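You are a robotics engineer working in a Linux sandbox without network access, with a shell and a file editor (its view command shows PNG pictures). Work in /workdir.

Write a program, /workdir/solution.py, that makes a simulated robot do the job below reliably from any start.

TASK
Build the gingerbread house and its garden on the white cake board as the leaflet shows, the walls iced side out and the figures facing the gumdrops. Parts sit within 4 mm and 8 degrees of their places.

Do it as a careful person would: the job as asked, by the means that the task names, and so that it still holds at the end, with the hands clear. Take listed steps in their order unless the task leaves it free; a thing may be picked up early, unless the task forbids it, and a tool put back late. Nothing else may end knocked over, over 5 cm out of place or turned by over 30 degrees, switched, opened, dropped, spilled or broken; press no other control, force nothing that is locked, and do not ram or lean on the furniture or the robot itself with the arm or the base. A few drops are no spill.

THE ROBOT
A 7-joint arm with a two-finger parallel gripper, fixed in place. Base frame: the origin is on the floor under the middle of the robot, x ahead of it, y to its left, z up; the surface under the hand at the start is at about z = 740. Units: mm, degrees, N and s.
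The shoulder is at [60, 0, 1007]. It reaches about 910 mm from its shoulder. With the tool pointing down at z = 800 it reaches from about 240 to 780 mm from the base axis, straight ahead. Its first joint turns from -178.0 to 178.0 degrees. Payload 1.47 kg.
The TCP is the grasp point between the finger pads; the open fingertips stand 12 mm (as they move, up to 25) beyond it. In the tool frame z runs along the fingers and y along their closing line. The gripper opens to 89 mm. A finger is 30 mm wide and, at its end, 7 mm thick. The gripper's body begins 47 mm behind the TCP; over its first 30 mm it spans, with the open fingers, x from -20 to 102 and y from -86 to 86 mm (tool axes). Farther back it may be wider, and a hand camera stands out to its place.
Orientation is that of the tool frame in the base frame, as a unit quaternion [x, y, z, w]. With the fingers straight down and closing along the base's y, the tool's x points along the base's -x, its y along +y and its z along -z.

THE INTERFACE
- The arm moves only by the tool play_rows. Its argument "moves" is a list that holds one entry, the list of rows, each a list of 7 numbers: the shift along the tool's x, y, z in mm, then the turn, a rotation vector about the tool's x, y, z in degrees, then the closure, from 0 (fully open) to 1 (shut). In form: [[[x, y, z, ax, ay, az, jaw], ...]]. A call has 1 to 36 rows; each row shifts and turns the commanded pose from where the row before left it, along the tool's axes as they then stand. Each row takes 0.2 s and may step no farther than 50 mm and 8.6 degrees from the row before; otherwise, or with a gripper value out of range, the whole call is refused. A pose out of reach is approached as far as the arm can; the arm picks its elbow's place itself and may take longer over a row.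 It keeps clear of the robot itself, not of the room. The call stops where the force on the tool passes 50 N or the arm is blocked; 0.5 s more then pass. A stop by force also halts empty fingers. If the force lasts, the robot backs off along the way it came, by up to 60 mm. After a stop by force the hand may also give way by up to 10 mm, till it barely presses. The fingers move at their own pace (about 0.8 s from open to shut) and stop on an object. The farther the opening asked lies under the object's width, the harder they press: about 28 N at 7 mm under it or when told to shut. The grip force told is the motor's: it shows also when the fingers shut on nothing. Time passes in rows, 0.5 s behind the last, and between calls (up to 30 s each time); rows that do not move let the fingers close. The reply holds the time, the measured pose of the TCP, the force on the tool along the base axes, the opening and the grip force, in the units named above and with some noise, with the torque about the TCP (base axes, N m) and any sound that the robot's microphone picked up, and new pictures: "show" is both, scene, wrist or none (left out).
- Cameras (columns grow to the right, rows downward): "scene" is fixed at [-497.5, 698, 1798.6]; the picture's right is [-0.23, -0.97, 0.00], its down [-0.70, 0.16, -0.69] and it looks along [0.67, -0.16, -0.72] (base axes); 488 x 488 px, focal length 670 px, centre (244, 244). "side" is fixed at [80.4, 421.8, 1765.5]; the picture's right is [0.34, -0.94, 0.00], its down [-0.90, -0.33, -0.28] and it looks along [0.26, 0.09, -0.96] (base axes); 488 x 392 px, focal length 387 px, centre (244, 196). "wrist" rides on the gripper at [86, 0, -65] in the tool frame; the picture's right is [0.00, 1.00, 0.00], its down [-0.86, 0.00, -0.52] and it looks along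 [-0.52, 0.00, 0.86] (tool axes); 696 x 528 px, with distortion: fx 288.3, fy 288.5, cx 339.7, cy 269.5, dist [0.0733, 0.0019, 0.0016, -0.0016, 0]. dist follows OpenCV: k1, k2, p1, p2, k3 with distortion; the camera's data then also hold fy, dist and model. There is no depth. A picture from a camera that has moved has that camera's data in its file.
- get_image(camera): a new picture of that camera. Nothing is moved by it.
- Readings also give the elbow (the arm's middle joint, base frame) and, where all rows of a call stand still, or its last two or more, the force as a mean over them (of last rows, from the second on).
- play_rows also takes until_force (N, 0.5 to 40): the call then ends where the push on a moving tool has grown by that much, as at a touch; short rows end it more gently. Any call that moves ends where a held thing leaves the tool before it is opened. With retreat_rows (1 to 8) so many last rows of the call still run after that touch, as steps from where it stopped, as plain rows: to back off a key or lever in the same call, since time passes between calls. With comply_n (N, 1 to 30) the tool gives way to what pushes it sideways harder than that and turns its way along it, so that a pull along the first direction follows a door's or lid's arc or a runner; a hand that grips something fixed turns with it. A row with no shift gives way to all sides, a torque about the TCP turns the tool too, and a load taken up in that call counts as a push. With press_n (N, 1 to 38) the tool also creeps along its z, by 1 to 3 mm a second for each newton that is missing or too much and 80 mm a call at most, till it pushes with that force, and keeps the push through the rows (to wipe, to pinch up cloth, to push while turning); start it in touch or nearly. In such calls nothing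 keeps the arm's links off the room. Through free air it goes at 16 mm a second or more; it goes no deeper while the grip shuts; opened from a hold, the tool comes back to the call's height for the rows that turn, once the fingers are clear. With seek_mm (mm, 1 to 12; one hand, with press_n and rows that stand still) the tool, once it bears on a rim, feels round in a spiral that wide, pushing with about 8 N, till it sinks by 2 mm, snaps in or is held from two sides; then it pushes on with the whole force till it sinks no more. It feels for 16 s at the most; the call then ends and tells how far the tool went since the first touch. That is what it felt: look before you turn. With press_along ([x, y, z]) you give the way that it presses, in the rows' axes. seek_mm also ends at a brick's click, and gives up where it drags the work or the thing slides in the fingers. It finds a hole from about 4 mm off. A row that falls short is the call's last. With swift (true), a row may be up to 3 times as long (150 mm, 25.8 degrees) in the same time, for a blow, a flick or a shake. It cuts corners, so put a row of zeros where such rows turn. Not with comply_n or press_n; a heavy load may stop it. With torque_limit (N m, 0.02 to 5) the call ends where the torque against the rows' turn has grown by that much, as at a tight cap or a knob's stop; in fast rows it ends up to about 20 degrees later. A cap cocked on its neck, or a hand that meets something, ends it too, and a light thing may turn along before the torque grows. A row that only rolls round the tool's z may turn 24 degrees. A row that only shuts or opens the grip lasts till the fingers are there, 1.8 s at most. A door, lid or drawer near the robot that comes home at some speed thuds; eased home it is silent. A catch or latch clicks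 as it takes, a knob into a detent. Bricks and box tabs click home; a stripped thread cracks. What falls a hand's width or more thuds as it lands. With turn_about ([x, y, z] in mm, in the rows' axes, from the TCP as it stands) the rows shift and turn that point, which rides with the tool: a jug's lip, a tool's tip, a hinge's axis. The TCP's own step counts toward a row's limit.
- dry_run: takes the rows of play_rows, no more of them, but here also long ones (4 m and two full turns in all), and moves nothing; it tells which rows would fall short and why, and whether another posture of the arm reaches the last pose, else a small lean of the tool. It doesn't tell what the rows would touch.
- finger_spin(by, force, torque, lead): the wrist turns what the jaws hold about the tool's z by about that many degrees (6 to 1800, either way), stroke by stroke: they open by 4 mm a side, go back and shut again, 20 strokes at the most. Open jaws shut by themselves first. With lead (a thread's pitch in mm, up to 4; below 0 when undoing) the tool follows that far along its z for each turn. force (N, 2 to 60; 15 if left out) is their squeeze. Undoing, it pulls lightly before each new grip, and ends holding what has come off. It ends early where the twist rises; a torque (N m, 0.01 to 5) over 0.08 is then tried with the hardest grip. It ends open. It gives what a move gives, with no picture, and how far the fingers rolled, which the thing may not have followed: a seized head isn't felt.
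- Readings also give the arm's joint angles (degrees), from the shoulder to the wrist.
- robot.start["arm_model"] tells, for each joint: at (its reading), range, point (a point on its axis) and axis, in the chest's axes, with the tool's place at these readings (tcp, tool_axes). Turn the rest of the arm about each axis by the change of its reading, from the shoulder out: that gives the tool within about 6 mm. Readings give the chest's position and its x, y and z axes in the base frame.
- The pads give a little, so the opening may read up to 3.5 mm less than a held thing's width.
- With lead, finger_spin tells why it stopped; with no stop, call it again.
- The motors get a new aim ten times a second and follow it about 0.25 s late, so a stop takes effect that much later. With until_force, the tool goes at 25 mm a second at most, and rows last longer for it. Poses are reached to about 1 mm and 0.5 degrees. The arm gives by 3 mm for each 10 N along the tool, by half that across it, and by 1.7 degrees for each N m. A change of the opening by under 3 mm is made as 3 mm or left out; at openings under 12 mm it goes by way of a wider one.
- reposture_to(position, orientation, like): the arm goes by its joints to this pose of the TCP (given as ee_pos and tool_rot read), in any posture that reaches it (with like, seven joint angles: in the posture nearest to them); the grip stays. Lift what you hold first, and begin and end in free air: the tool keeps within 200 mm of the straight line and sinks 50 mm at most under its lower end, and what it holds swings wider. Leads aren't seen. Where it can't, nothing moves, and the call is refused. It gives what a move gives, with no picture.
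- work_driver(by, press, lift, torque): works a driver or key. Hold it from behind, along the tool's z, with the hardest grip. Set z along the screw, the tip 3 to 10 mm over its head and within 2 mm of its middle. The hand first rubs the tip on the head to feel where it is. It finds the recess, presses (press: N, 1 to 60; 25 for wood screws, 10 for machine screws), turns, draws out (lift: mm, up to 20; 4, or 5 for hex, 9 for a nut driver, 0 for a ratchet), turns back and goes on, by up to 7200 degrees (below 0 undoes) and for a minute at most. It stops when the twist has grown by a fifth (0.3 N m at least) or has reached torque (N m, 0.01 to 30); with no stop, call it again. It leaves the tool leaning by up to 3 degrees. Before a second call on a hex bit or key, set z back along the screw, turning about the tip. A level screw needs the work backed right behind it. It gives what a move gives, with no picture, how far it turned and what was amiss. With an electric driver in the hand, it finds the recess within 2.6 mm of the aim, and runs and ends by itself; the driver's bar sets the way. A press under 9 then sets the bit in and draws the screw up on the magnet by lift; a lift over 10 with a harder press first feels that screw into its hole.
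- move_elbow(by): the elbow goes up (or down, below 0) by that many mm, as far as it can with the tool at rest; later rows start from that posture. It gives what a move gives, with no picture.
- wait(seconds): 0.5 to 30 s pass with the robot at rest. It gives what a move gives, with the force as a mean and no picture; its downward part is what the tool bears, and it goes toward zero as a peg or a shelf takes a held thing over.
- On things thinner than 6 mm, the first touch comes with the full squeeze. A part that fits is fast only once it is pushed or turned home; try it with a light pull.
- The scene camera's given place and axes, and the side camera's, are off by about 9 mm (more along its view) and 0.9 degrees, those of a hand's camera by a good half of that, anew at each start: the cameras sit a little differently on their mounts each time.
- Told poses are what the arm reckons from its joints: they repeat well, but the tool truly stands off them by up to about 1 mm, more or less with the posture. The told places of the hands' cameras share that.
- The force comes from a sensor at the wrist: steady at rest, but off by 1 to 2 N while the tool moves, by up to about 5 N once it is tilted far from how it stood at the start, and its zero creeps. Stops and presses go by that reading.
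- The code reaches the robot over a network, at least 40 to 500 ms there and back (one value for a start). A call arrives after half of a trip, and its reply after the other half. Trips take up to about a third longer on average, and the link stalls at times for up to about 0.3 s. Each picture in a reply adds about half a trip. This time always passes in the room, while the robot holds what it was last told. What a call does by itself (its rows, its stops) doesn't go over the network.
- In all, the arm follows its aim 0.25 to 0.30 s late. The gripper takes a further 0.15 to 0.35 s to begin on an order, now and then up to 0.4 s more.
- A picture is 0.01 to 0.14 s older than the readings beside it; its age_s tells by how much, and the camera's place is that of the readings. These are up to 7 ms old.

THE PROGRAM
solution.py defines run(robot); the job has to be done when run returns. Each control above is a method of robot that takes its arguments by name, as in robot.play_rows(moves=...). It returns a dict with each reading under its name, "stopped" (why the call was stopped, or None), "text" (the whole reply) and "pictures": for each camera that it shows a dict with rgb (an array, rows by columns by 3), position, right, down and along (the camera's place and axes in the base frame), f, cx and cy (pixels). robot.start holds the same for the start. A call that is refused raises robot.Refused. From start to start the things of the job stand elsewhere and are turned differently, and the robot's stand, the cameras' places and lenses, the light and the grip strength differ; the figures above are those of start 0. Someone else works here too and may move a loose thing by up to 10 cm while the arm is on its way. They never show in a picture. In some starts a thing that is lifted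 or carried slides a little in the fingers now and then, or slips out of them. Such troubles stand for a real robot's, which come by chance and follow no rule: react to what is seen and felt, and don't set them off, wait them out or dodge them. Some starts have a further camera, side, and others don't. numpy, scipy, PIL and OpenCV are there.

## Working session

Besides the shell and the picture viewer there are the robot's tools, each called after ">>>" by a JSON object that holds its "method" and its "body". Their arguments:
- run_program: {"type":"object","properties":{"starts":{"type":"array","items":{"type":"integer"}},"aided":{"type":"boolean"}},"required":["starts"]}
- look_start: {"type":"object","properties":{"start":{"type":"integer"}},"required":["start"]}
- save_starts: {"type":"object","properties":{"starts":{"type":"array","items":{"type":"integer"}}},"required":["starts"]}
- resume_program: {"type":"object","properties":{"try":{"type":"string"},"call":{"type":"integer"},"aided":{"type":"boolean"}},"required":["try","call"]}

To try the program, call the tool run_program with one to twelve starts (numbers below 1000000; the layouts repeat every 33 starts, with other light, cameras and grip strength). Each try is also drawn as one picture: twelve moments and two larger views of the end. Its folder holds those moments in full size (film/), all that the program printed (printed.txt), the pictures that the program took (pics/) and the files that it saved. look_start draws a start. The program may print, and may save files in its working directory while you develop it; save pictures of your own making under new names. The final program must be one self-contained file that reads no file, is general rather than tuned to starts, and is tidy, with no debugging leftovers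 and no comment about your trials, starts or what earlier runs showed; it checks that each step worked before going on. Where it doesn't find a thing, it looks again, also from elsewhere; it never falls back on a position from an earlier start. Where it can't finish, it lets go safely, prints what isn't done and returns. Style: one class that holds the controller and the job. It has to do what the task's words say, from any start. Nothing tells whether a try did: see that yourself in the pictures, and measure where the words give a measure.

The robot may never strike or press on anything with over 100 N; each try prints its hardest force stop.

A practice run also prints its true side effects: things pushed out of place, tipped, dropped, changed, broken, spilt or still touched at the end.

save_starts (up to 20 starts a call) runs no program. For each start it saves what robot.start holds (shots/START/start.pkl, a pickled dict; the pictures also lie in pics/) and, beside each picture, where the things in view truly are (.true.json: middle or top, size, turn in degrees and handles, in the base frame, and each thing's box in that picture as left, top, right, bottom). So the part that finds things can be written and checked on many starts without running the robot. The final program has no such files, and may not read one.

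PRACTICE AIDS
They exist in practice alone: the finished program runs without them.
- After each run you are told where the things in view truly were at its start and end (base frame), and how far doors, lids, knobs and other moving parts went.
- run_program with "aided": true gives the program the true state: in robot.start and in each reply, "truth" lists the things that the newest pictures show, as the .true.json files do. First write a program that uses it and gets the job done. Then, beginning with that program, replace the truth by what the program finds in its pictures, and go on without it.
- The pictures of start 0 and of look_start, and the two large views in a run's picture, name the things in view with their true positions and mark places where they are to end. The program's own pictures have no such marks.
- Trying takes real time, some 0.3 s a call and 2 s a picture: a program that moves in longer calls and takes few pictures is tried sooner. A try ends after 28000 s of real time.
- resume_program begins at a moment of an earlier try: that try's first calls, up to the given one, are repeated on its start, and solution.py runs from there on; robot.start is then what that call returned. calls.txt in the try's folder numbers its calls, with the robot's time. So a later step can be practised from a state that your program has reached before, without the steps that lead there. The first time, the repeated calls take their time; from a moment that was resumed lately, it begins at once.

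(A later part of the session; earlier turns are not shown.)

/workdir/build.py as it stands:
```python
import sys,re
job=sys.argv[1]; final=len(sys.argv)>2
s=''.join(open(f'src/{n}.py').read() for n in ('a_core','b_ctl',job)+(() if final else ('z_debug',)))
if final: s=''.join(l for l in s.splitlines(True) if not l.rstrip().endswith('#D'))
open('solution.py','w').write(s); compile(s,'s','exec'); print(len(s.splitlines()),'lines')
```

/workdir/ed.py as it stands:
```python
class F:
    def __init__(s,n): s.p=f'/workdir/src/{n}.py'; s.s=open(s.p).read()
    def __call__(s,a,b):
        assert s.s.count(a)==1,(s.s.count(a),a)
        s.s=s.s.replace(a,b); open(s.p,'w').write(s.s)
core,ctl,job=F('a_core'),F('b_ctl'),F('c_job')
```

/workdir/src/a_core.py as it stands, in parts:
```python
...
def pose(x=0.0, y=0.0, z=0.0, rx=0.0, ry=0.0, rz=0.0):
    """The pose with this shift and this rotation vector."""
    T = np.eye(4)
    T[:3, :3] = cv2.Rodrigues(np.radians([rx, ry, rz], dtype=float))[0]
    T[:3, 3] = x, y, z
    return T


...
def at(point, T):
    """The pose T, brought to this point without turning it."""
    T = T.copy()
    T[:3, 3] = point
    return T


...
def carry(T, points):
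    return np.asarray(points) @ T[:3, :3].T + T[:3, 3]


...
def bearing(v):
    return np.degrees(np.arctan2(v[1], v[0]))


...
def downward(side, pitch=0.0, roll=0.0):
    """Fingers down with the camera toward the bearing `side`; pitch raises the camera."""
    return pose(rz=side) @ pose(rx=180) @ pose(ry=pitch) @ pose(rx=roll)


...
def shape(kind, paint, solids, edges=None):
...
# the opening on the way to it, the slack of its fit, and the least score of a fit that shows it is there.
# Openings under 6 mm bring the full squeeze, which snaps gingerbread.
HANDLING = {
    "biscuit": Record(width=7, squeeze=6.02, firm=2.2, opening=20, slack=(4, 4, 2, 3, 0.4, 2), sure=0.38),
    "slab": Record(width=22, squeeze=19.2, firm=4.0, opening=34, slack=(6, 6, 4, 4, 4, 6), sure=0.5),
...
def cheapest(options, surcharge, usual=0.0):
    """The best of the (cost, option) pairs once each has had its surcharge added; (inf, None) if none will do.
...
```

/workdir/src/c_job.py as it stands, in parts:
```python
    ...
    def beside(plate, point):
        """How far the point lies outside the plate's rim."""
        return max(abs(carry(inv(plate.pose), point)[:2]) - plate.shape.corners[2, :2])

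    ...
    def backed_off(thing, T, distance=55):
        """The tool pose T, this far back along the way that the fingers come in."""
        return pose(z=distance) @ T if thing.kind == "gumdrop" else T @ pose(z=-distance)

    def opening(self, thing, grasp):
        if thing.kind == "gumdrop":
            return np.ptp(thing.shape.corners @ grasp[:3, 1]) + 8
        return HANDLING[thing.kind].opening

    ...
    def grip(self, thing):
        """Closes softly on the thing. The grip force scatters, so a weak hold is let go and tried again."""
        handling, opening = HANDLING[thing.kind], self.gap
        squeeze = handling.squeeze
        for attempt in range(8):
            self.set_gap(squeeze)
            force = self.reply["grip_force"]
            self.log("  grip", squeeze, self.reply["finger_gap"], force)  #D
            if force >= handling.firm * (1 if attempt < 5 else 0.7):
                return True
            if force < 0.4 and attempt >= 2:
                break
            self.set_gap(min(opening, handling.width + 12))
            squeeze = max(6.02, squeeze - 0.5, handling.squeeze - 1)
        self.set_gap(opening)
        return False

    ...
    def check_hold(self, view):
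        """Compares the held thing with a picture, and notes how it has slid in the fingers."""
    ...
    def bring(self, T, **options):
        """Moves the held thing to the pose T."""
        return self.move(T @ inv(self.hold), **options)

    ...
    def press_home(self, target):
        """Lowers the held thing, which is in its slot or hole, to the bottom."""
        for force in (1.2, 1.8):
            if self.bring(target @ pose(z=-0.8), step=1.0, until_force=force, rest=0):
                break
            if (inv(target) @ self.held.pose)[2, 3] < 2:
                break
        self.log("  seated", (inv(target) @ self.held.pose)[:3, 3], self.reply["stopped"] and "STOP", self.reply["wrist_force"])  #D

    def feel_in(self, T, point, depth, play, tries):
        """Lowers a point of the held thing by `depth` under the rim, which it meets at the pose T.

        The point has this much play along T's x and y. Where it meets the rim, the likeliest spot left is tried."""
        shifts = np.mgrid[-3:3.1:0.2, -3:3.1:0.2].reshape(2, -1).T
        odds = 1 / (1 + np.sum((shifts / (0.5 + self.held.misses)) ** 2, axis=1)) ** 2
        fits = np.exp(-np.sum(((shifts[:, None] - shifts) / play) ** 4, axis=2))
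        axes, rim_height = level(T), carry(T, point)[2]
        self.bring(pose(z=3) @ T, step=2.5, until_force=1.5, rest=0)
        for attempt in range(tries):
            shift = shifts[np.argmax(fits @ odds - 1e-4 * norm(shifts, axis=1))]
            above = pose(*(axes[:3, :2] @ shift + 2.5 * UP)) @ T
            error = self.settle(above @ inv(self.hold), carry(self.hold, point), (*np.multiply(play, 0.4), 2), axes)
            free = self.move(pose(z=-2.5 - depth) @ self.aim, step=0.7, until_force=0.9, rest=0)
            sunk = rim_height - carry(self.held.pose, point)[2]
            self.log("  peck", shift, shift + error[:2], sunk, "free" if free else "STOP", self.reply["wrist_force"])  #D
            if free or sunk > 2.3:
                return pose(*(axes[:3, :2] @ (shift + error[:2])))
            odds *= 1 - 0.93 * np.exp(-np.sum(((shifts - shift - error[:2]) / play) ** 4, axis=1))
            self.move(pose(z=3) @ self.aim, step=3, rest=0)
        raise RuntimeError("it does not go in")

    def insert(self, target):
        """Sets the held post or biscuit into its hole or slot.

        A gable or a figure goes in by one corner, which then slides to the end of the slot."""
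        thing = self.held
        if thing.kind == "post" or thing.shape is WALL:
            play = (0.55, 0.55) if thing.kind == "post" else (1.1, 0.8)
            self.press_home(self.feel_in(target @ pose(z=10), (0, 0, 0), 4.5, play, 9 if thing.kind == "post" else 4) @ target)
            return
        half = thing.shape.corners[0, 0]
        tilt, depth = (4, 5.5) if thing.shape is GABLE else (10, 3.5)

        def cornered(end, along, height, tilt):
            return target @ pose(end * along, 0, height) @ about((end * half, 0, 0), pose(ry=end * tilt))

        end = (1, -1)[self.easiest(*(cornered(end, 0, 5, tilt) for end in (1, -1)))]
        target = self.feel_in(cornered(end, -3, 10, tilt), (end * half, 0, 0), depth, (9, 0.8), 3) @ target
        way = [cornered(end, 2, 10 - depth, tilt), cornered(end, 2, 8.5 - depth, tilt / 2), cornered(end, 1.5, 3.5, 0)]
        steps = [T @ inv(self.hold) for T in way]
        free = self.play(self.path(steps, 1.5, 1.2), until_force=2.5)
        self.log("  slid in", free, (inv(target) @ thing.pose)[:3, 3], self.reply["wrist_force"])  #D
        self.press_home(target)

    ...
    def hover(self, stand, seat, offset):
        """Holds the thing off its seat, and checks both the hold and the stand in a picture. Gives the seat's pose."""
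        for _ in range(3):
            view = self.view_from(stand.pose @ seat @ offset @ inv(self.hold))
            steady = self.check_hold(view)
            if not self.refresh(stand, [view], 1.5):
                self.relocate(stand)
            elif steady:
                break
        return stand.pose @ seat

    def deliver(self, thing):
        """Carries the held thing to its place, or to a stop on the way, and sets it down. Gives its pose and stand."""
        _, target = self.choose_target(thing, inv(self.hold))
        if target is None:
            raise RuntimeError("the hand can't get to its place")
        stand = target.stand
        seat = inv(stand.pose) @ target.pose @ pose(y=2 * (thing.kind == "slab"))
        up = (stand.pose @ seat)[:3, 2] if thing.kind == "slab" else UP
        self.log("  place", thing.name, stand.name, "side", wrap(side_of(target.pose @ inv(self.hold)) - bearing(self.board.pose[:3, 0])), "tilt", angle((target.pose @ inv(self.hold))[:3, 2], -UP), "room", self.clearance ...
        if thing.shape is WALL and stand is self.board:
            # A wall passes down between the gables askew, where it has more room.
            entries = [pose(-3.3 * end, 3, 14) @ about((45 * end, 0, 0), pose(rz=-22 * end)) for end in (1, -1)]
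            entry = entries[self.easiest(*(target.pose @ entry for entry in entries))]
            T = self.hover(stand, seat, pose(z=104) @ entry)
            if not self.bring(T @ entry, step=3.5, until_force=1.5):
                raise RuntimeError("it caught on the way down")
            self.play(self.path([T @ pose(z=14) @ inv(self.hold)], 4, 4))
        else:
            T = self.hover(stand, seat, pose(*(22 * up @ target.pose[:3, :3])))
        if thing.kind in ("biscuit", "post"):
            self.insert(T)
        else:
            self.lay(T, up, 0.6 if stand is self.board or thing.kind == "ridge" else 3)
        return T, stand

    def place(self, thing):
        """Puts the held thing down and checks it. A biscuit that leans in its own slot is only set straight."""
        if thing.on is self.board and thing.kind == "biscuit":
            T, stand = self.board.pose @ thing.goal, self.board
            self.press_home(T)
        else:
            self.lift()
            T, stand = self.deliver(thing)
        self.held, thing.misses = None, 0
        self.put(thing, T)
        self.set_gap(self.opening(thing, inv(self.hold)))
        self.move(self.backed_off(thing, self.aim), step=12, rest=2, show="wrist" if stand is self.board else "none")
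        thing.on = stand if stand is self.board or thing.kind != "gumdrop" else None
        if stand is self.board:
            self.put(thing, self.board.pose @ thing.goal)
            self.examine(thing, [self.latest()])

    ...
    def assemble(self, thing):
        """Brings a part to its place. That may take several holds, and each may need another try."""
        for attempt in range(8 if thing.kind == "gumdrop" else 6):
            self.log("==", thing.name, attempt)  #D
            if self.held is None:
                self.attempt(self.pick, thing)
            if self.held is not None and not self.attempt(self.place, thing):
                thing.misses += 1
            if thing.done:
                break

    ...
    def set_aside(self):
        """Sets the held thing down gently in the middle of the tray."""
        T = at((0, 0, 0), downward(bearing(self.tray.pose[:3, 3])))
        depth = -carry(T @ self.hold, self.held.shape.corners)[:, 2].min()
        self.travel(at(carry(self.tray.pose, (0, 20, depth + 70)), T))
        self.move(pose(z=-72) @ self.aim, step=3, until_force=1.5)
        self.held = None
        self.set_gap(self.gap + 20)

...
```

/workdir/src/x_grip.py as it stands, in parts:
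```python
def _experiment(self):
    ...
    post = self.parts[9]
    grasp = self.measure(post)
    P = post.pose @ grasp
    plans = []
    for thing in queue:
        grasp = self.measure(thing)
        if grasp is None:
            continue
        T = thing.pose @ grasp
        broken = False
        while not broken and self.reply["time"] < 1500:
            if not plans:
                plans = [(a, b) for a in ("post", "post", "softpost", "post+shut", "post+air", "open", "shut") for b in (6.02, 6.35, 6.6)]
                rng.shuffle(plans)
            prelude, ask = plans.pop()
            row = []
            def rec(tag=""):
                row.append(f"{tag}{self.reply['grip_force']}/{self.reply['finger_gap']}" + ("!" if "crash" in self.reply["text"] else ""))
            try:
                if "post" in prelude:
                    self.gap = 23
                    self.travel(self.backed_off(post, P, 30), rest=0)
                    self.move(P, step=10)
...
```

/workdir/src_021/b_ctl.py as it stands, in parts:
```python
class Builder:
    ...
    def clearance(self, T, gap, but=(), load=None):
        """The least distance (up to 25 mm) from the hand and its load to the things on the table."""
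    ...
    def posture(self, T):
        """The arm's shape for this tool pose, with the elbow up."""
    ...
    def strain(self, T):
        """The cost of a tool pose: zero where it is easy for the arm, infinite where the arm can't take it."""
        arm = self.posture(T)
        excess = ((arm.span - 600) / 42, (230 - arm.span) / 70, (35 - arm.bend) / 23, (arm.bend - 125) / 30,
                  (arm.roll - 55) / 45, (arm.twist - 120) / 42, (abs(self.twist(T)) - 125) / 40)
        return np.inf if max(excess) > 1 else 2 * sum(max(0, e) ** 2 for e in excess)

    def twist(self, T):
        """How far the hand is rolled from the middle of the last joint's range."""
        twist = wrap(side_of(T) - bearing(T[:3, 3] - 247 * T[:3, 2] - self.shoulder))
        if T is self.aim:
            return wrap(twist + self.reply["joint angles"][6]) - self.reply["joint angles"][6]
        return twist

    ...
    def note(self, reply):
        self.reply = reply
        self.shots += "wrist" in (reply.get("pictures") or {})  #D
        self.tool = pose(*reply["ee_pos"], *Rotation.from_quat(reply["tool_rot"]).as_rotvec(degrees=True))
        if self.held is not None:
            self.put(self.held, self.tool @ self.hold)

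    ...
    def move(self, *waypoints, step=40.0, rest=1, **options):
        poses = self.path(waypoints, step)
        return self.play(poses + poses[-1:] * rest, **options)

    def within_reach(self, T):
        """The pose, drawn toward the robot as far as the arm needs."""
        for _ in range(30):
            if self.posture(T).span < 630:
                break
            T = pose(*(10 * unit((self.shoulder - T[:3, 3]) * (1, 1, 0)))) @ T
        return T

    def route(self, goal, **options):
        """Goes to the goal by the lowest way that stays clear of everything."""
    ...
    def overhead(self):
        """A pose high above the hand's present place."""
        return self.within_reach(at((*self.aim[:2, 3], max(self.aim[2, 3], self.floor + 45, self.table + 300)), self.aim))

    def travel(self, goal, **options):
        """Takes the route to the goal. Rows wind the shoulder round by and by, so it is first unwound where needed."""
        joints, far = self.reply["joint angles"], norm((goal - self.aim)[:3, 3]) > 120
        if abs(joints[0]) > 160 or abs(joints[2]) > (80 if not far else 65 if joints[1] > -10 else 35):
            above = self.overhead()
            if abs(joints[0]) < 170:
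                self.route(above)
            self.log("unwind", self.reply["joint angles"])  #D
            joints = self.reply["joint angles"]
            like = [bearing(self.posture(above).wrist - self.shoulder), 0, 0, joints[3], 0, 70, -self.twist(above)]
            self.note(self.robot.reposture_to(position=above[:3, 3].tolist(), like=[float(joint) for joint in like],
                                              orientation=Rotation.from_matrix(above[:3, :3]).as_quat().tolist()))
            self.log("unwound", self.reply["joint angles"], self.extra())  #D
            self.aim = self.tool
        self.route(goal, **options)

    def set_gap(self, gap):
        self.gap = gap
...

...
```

```bash
cd /workdir && cp -r src src_023 && python - <<'E'
from ed import *
# A: grip
core('''# Openings under 6 mm bring the full squeeze, which snaps gingerbread.
''','''# An opening near or under 6 mm brings the full squeeze, which snaps gingerbread.
''')
core('"biscuit": Record(width=7, squeeze=6.02, firm=2.2, opening=20, slack=(4, 4, 2, 3, 0.4, 2), sure=0.38)','"biscuit": Record(width=7, squeeze=6.55, firm=2.5, opening=20, slack=(4, 4, 2, 3, 0.4, 2), sure=0.5)')
job('''            squeeze = max(6.02, squeeze - 0.5, handling.squeeze - 1)
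''','''            if thing.kind != "biscuit":
                squeeze = max(squeeze - 0.5, handling.squeeze - 1)
''')
job('''            if force >= handling.firm * (1 if attempt < 5 else 0.7):''','''            if force >= handling.firm * (1 if attempt < 4 else 0.7):''')
job('''        T = thing.pose @ grasp
        self.move(self.backed_off(thing, T, 42), rest=0)
''','''        T = thing.pose @ grasp
        if thing.kind == "biscuit":
            # Shutting the empty fingers zeroes their drift, which is more than a biscuit can bear.
            self.set_gap(0)
            self.set_gap(self.opening(thing, grasp))
        self.move(self.backed_off(thing, T, 42), rest=0)
''')
# B: insertion
job('''            if (inv(target) @ self.held.pose)[2, 3] < 2:
                break
        self.log("  seated", (inv(target) @ self.held.pose)[:3, 3], self.reply["stopped"] and "STOP", self.reply["wrist_force"])  #D
''','''            if (inv(target) @ self.held.pose)[2, 3] < 2:
                break
        self.log("  seated", (inv(target) @ self.held.pose)[:3, 3], self.reply["stopped"] and "STOP", self.reply["wrist_force"])  #D
        if (inv(target) @ self.held.pose)[2, 3] > 2.5:
            raise RuntimeError("it does not go home")

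    def square_up(self, target):
        """Stands the held post or biscuit on the flat beside its seat. That rights it and tells how far it has slid."""
        thing, stand = self.held, target.stand
        foot = thing.shape.corners[thing.shape.corners[:, 2] == 0]
        rims = carry(stand.pose, stand.shape.edges[:, 0])
        load = carry(self.hold, thing.shape.edges[::3, 0])

        def surcharge(T):
            corners, tool = carry(T, foot), pose(z=10) @ T @ inv(self.hold)
            flat = norm(corners[:, None] - rims, axis=2).min() > 10.5 and self.beside(stand, T[:3, 3]) < 0
            return self.strain(tool) if flat and self.clearance(tool, self.gap, load=load) > 7 else np.inf

        top = at((*target.pose[:2, 3], stand.pose[2, 3]), target.pose)
        _, T = cheapest([(np.hypot(x, y) / 20, top @ pose(x, y)) for x in range(-24, 25, 8) for y in range(-40, 41, 8)
                         if abs(y) > 12], surcharge)
        if T is not None:
            self.travel(pose(z=12) @ T @ inv(self.hold))
            if not self.bring(pose(z=-6) @ T, step=1.0, until_force=1.5, rest=0):
                self.log("  squared", (inv(T) @ thing.pose)[:3, 3], (inv(stand.pose) @ T)[:3, 3])  #D
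                self.hold = inv(self.tool) @ at((*thing.pose[:2, 3], T[2, 3]), thing.pose)
            self.move(pose(z=14) @ self.aim, step=4)
''')
job('''        self.bring(pose(z=3) @ T, step=2.5, until_force=1.5, rest=0)
        for attempt in range(tries):''','''        if not self.bring(pose(z=3) @ T, step=2.5, until_force=1.5, rest=0):
            raise RuntimeError("it caught on the way down")
        for attempt in range(tries):''')
job('''        target = self.feel_in(cornered(end, -3, 10, tilt), (end * half, 0, 0), depth, (9, 0.8), 3) @ target
        way = [cornered(end, 2, 10 - depth, tilt), cornered(end, 2, 8.5 - depth, tilt / 2), cornered(end, 1.5, 3.5, 0)]
''','''        doubt = 2 + 2 * min(thing.misses, 2)
        target = self.feel_in(cornered(end, -1 - doubt, 10, tilt), (end * half, 0, 0), depth, (9, 0.8), 3) @ target
        way = [cornered(end, doubt, 10 - depth, tilt), cornered(end, doubt, 8.5 - depth, tilt / 2),
               cornered(end, doubt - 0.5, 3.5, 0)]
''')
job('''        """Holds the thing off its seat, and checks both the hold and the stand in a picture. Gives the seat's pose."""''',
'''        """Holds the thing off its seat, and checks both the hold and the stand in a picture. Gives the seat's pose.

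        The camera sees a held biscuit edge-on, so that hold is checked by touch alone."""''')
job('''            steady = self.check_hold(view)
''','''            steady = self.held.kind == "biscuit" or self.check_hold(view)
''')
job('''        stand = target.stand
        seat = inv(stand.pose)''','''        if thing.misses and thing.kind in ("biscuit", "post"):
            self.square_up(target)
        stand = target.stand
        seat = inv(stand.pose)''')
job('''        if thing.on is self.board and thing.kind == "biscuit":''','''        if thing.on is self.board and thing.kind == "biscuit" and not thing.misses:''')
job('''        for attempt in range(8 if thing.kind == "gumdrop" else 6):''','''        for attempt in range(8):''')
# C: travel
ctl('''    def travel(self, goal, **options):
        """Takes the route to the goal. Rows wind the shoulder round by and by, so it is first unwound where needed."""
        joints, far = self.reply["joint angles"], norm((goal - self.aim)[:3, 3]) > 120
        if abs(joints[0]) > 160 or abs(joints[2]) > (80 if not far else 65 if joints[1] > -10 else 35):
            above = self.overhead()
            if abs(joints[0]) < 170:
                self.route(above)
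            self.log("unwind", self.reply["joint angles"])  #D
            joints = self.reply["joint angles"]
            like = [bearing(self.posture(above).wrist - self.shoulder), 0, 0, joints[3], 0, 70, -self.twist(above)]
            self.note(self.robot.reposture_to(position=above[:3, 3].tolist(), like=[float(joint) for joint in like],
                                              orientation=Rotation.from_matrix(above[:3, :3]).as_quat().tolist()))
            self.log("unwound", self.reply["joint angles"], self.extra())  #D
            self.aim = self.tool
        self.route(goal, **options)
''','''    def unwind(self):
        """Brings the arm back to its plain posture, high over the table."""
        above = self.overhead()
        if abs(self.reply["joint angles"][0]) < 170:
            self.route(above)
        self.log("unwind", self.reply["joint angles"])  #D
        like = [bearing(above[:3, 3] - self.shoulder), 0, 0, self.reply["joint angles"][3], 0, 70, -self.twist(above)]
        self.note(self.robot.reposture_to(position=above[:3, 3].tolist(), like=[float(joint) for joint in like],
                                          orientation=Rotation.from_matrix(above[:3, :3]).as_quat().tolist()))
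        self.log("unwound", self.reply["joint angles"], self.extra())  #D
        self.aim = self.tool

    def travel(self, goal, **options):
        """Takes the route to the goal. Rows wind the shoulder round by and by, so it is first unwound where needed."""
        joints, far = self.reply["joint angles"], norm((goal - self.aim)[:3, 3]) > 120
        if abs(joints[0]) > 160 or abs(joints[2]) > (80 if not far else 65 if joints[1] > -10 else 35):
            with contextlib.suppress(self.robot.Refused):
                self.unwind()
        self.route(goal, **options)
''')
ctl('''        """A pose high above the hand's present place."""
        return self.within_reach(at((*self.aim[:2, 3], max(self.aim[2, 3], self.floor + 45, self.table + 300)), self.aim))
''','''        """An easy pose high above the table, in the direction in which the hand is now."""
        out = bearing(self.aim[:3, 3] - self.shoulder)
        place = self.shoulder[:2] + 460 * pose(rz=out)[:2, 0]
        return at((*place, max(self.floor + 45, self.table + 300)), downward(out + np.clip(self.twist(self.aim), -100, 100)))
''')
job('''        """Sets the held thing down gently in the middle of the tray."""
        T = at((0, 0, 0), downward(bearing(self.tray.pose[:3, 3])))
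        depth = -carry(T @ self.hold, self.held.shape.corners)[:, 2].min()
        self.travel(at(carry(self.tray.pose, (0, 20, depth + 70)), T))
        self.move(pose(z=-72) @ self.aim, step=3, until_force=1.5)
        self.held = None
''','''        """Sets the held thing down gently: in the middle of the tray if it can, else where the hand is."""
        T = downward(bearing(self.tray.pose[:3, 3]))
        depth = -carry(T @ self.hold, self.held.shape.corners)[:, 2].min()
        thing = self.held
        self.attempt(self.travel, at(carry(self.tray.pose, (0, 20, depth + 70)), T))
        if self.held is not None:
            self.move(pose(z=self.table - thing.low[2]) @ self.aim, step=3, until_force=1.5)
        self.held = None
''')
E
python build.py c_job; grep -n "heard\|crash" -r runs/023_start44/calls.txt | head; sed -n 170,182p runs/023_start44/calls.txt | cut -c1-150; ls runs/023_start44/pics | grep wrist | sed -n 40,80p | tr '\n' ' '
```

```text
1587 lines
170 434.1 s play_rows
171 435.2 s play_rows
172 436.7 s play_rows
173 438.2 s play_rows
174 441.0 s play_rows
175 443.0 s play_rows
176 446.5 s play_rows
177 450.1 s play_rows
178 453.8 s play_rows
179 456.7 s play_rows
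180 460.4 s play_rows
181 464.8 s play_rows
182 469.2 s play_rows
048_wrist.png 050_wrist.json 050_wrist.png 051_wrist.json 051_wrist.png 059_wrist.json 059_wrist.png 070_wrist.json 070_wrist.png 072_wrist.json 072_wrist.png 073_wrist.json 073_wrist.png 075_wrist.json 075_wrist.png 082_wrist.json 082_wrist.png 093_wrist.json 093_wrist.png 094_wrist.json 094_wrist.png 095_wrist.json 095_wrist.png 098_wrist.json 098_wrist.png 105_wrist.json 105_wrist.png 121_wrist.json 121_wrist.png 122_wrist.json 122_wrist.png 123_wrist.json 123_wrist.png 124_wrist.json 124_wrist.png 126_wrist.json 126_wrist.png 127_wrist.json 127_wrist.png 134_wrist.json 134_wrist.png 
```

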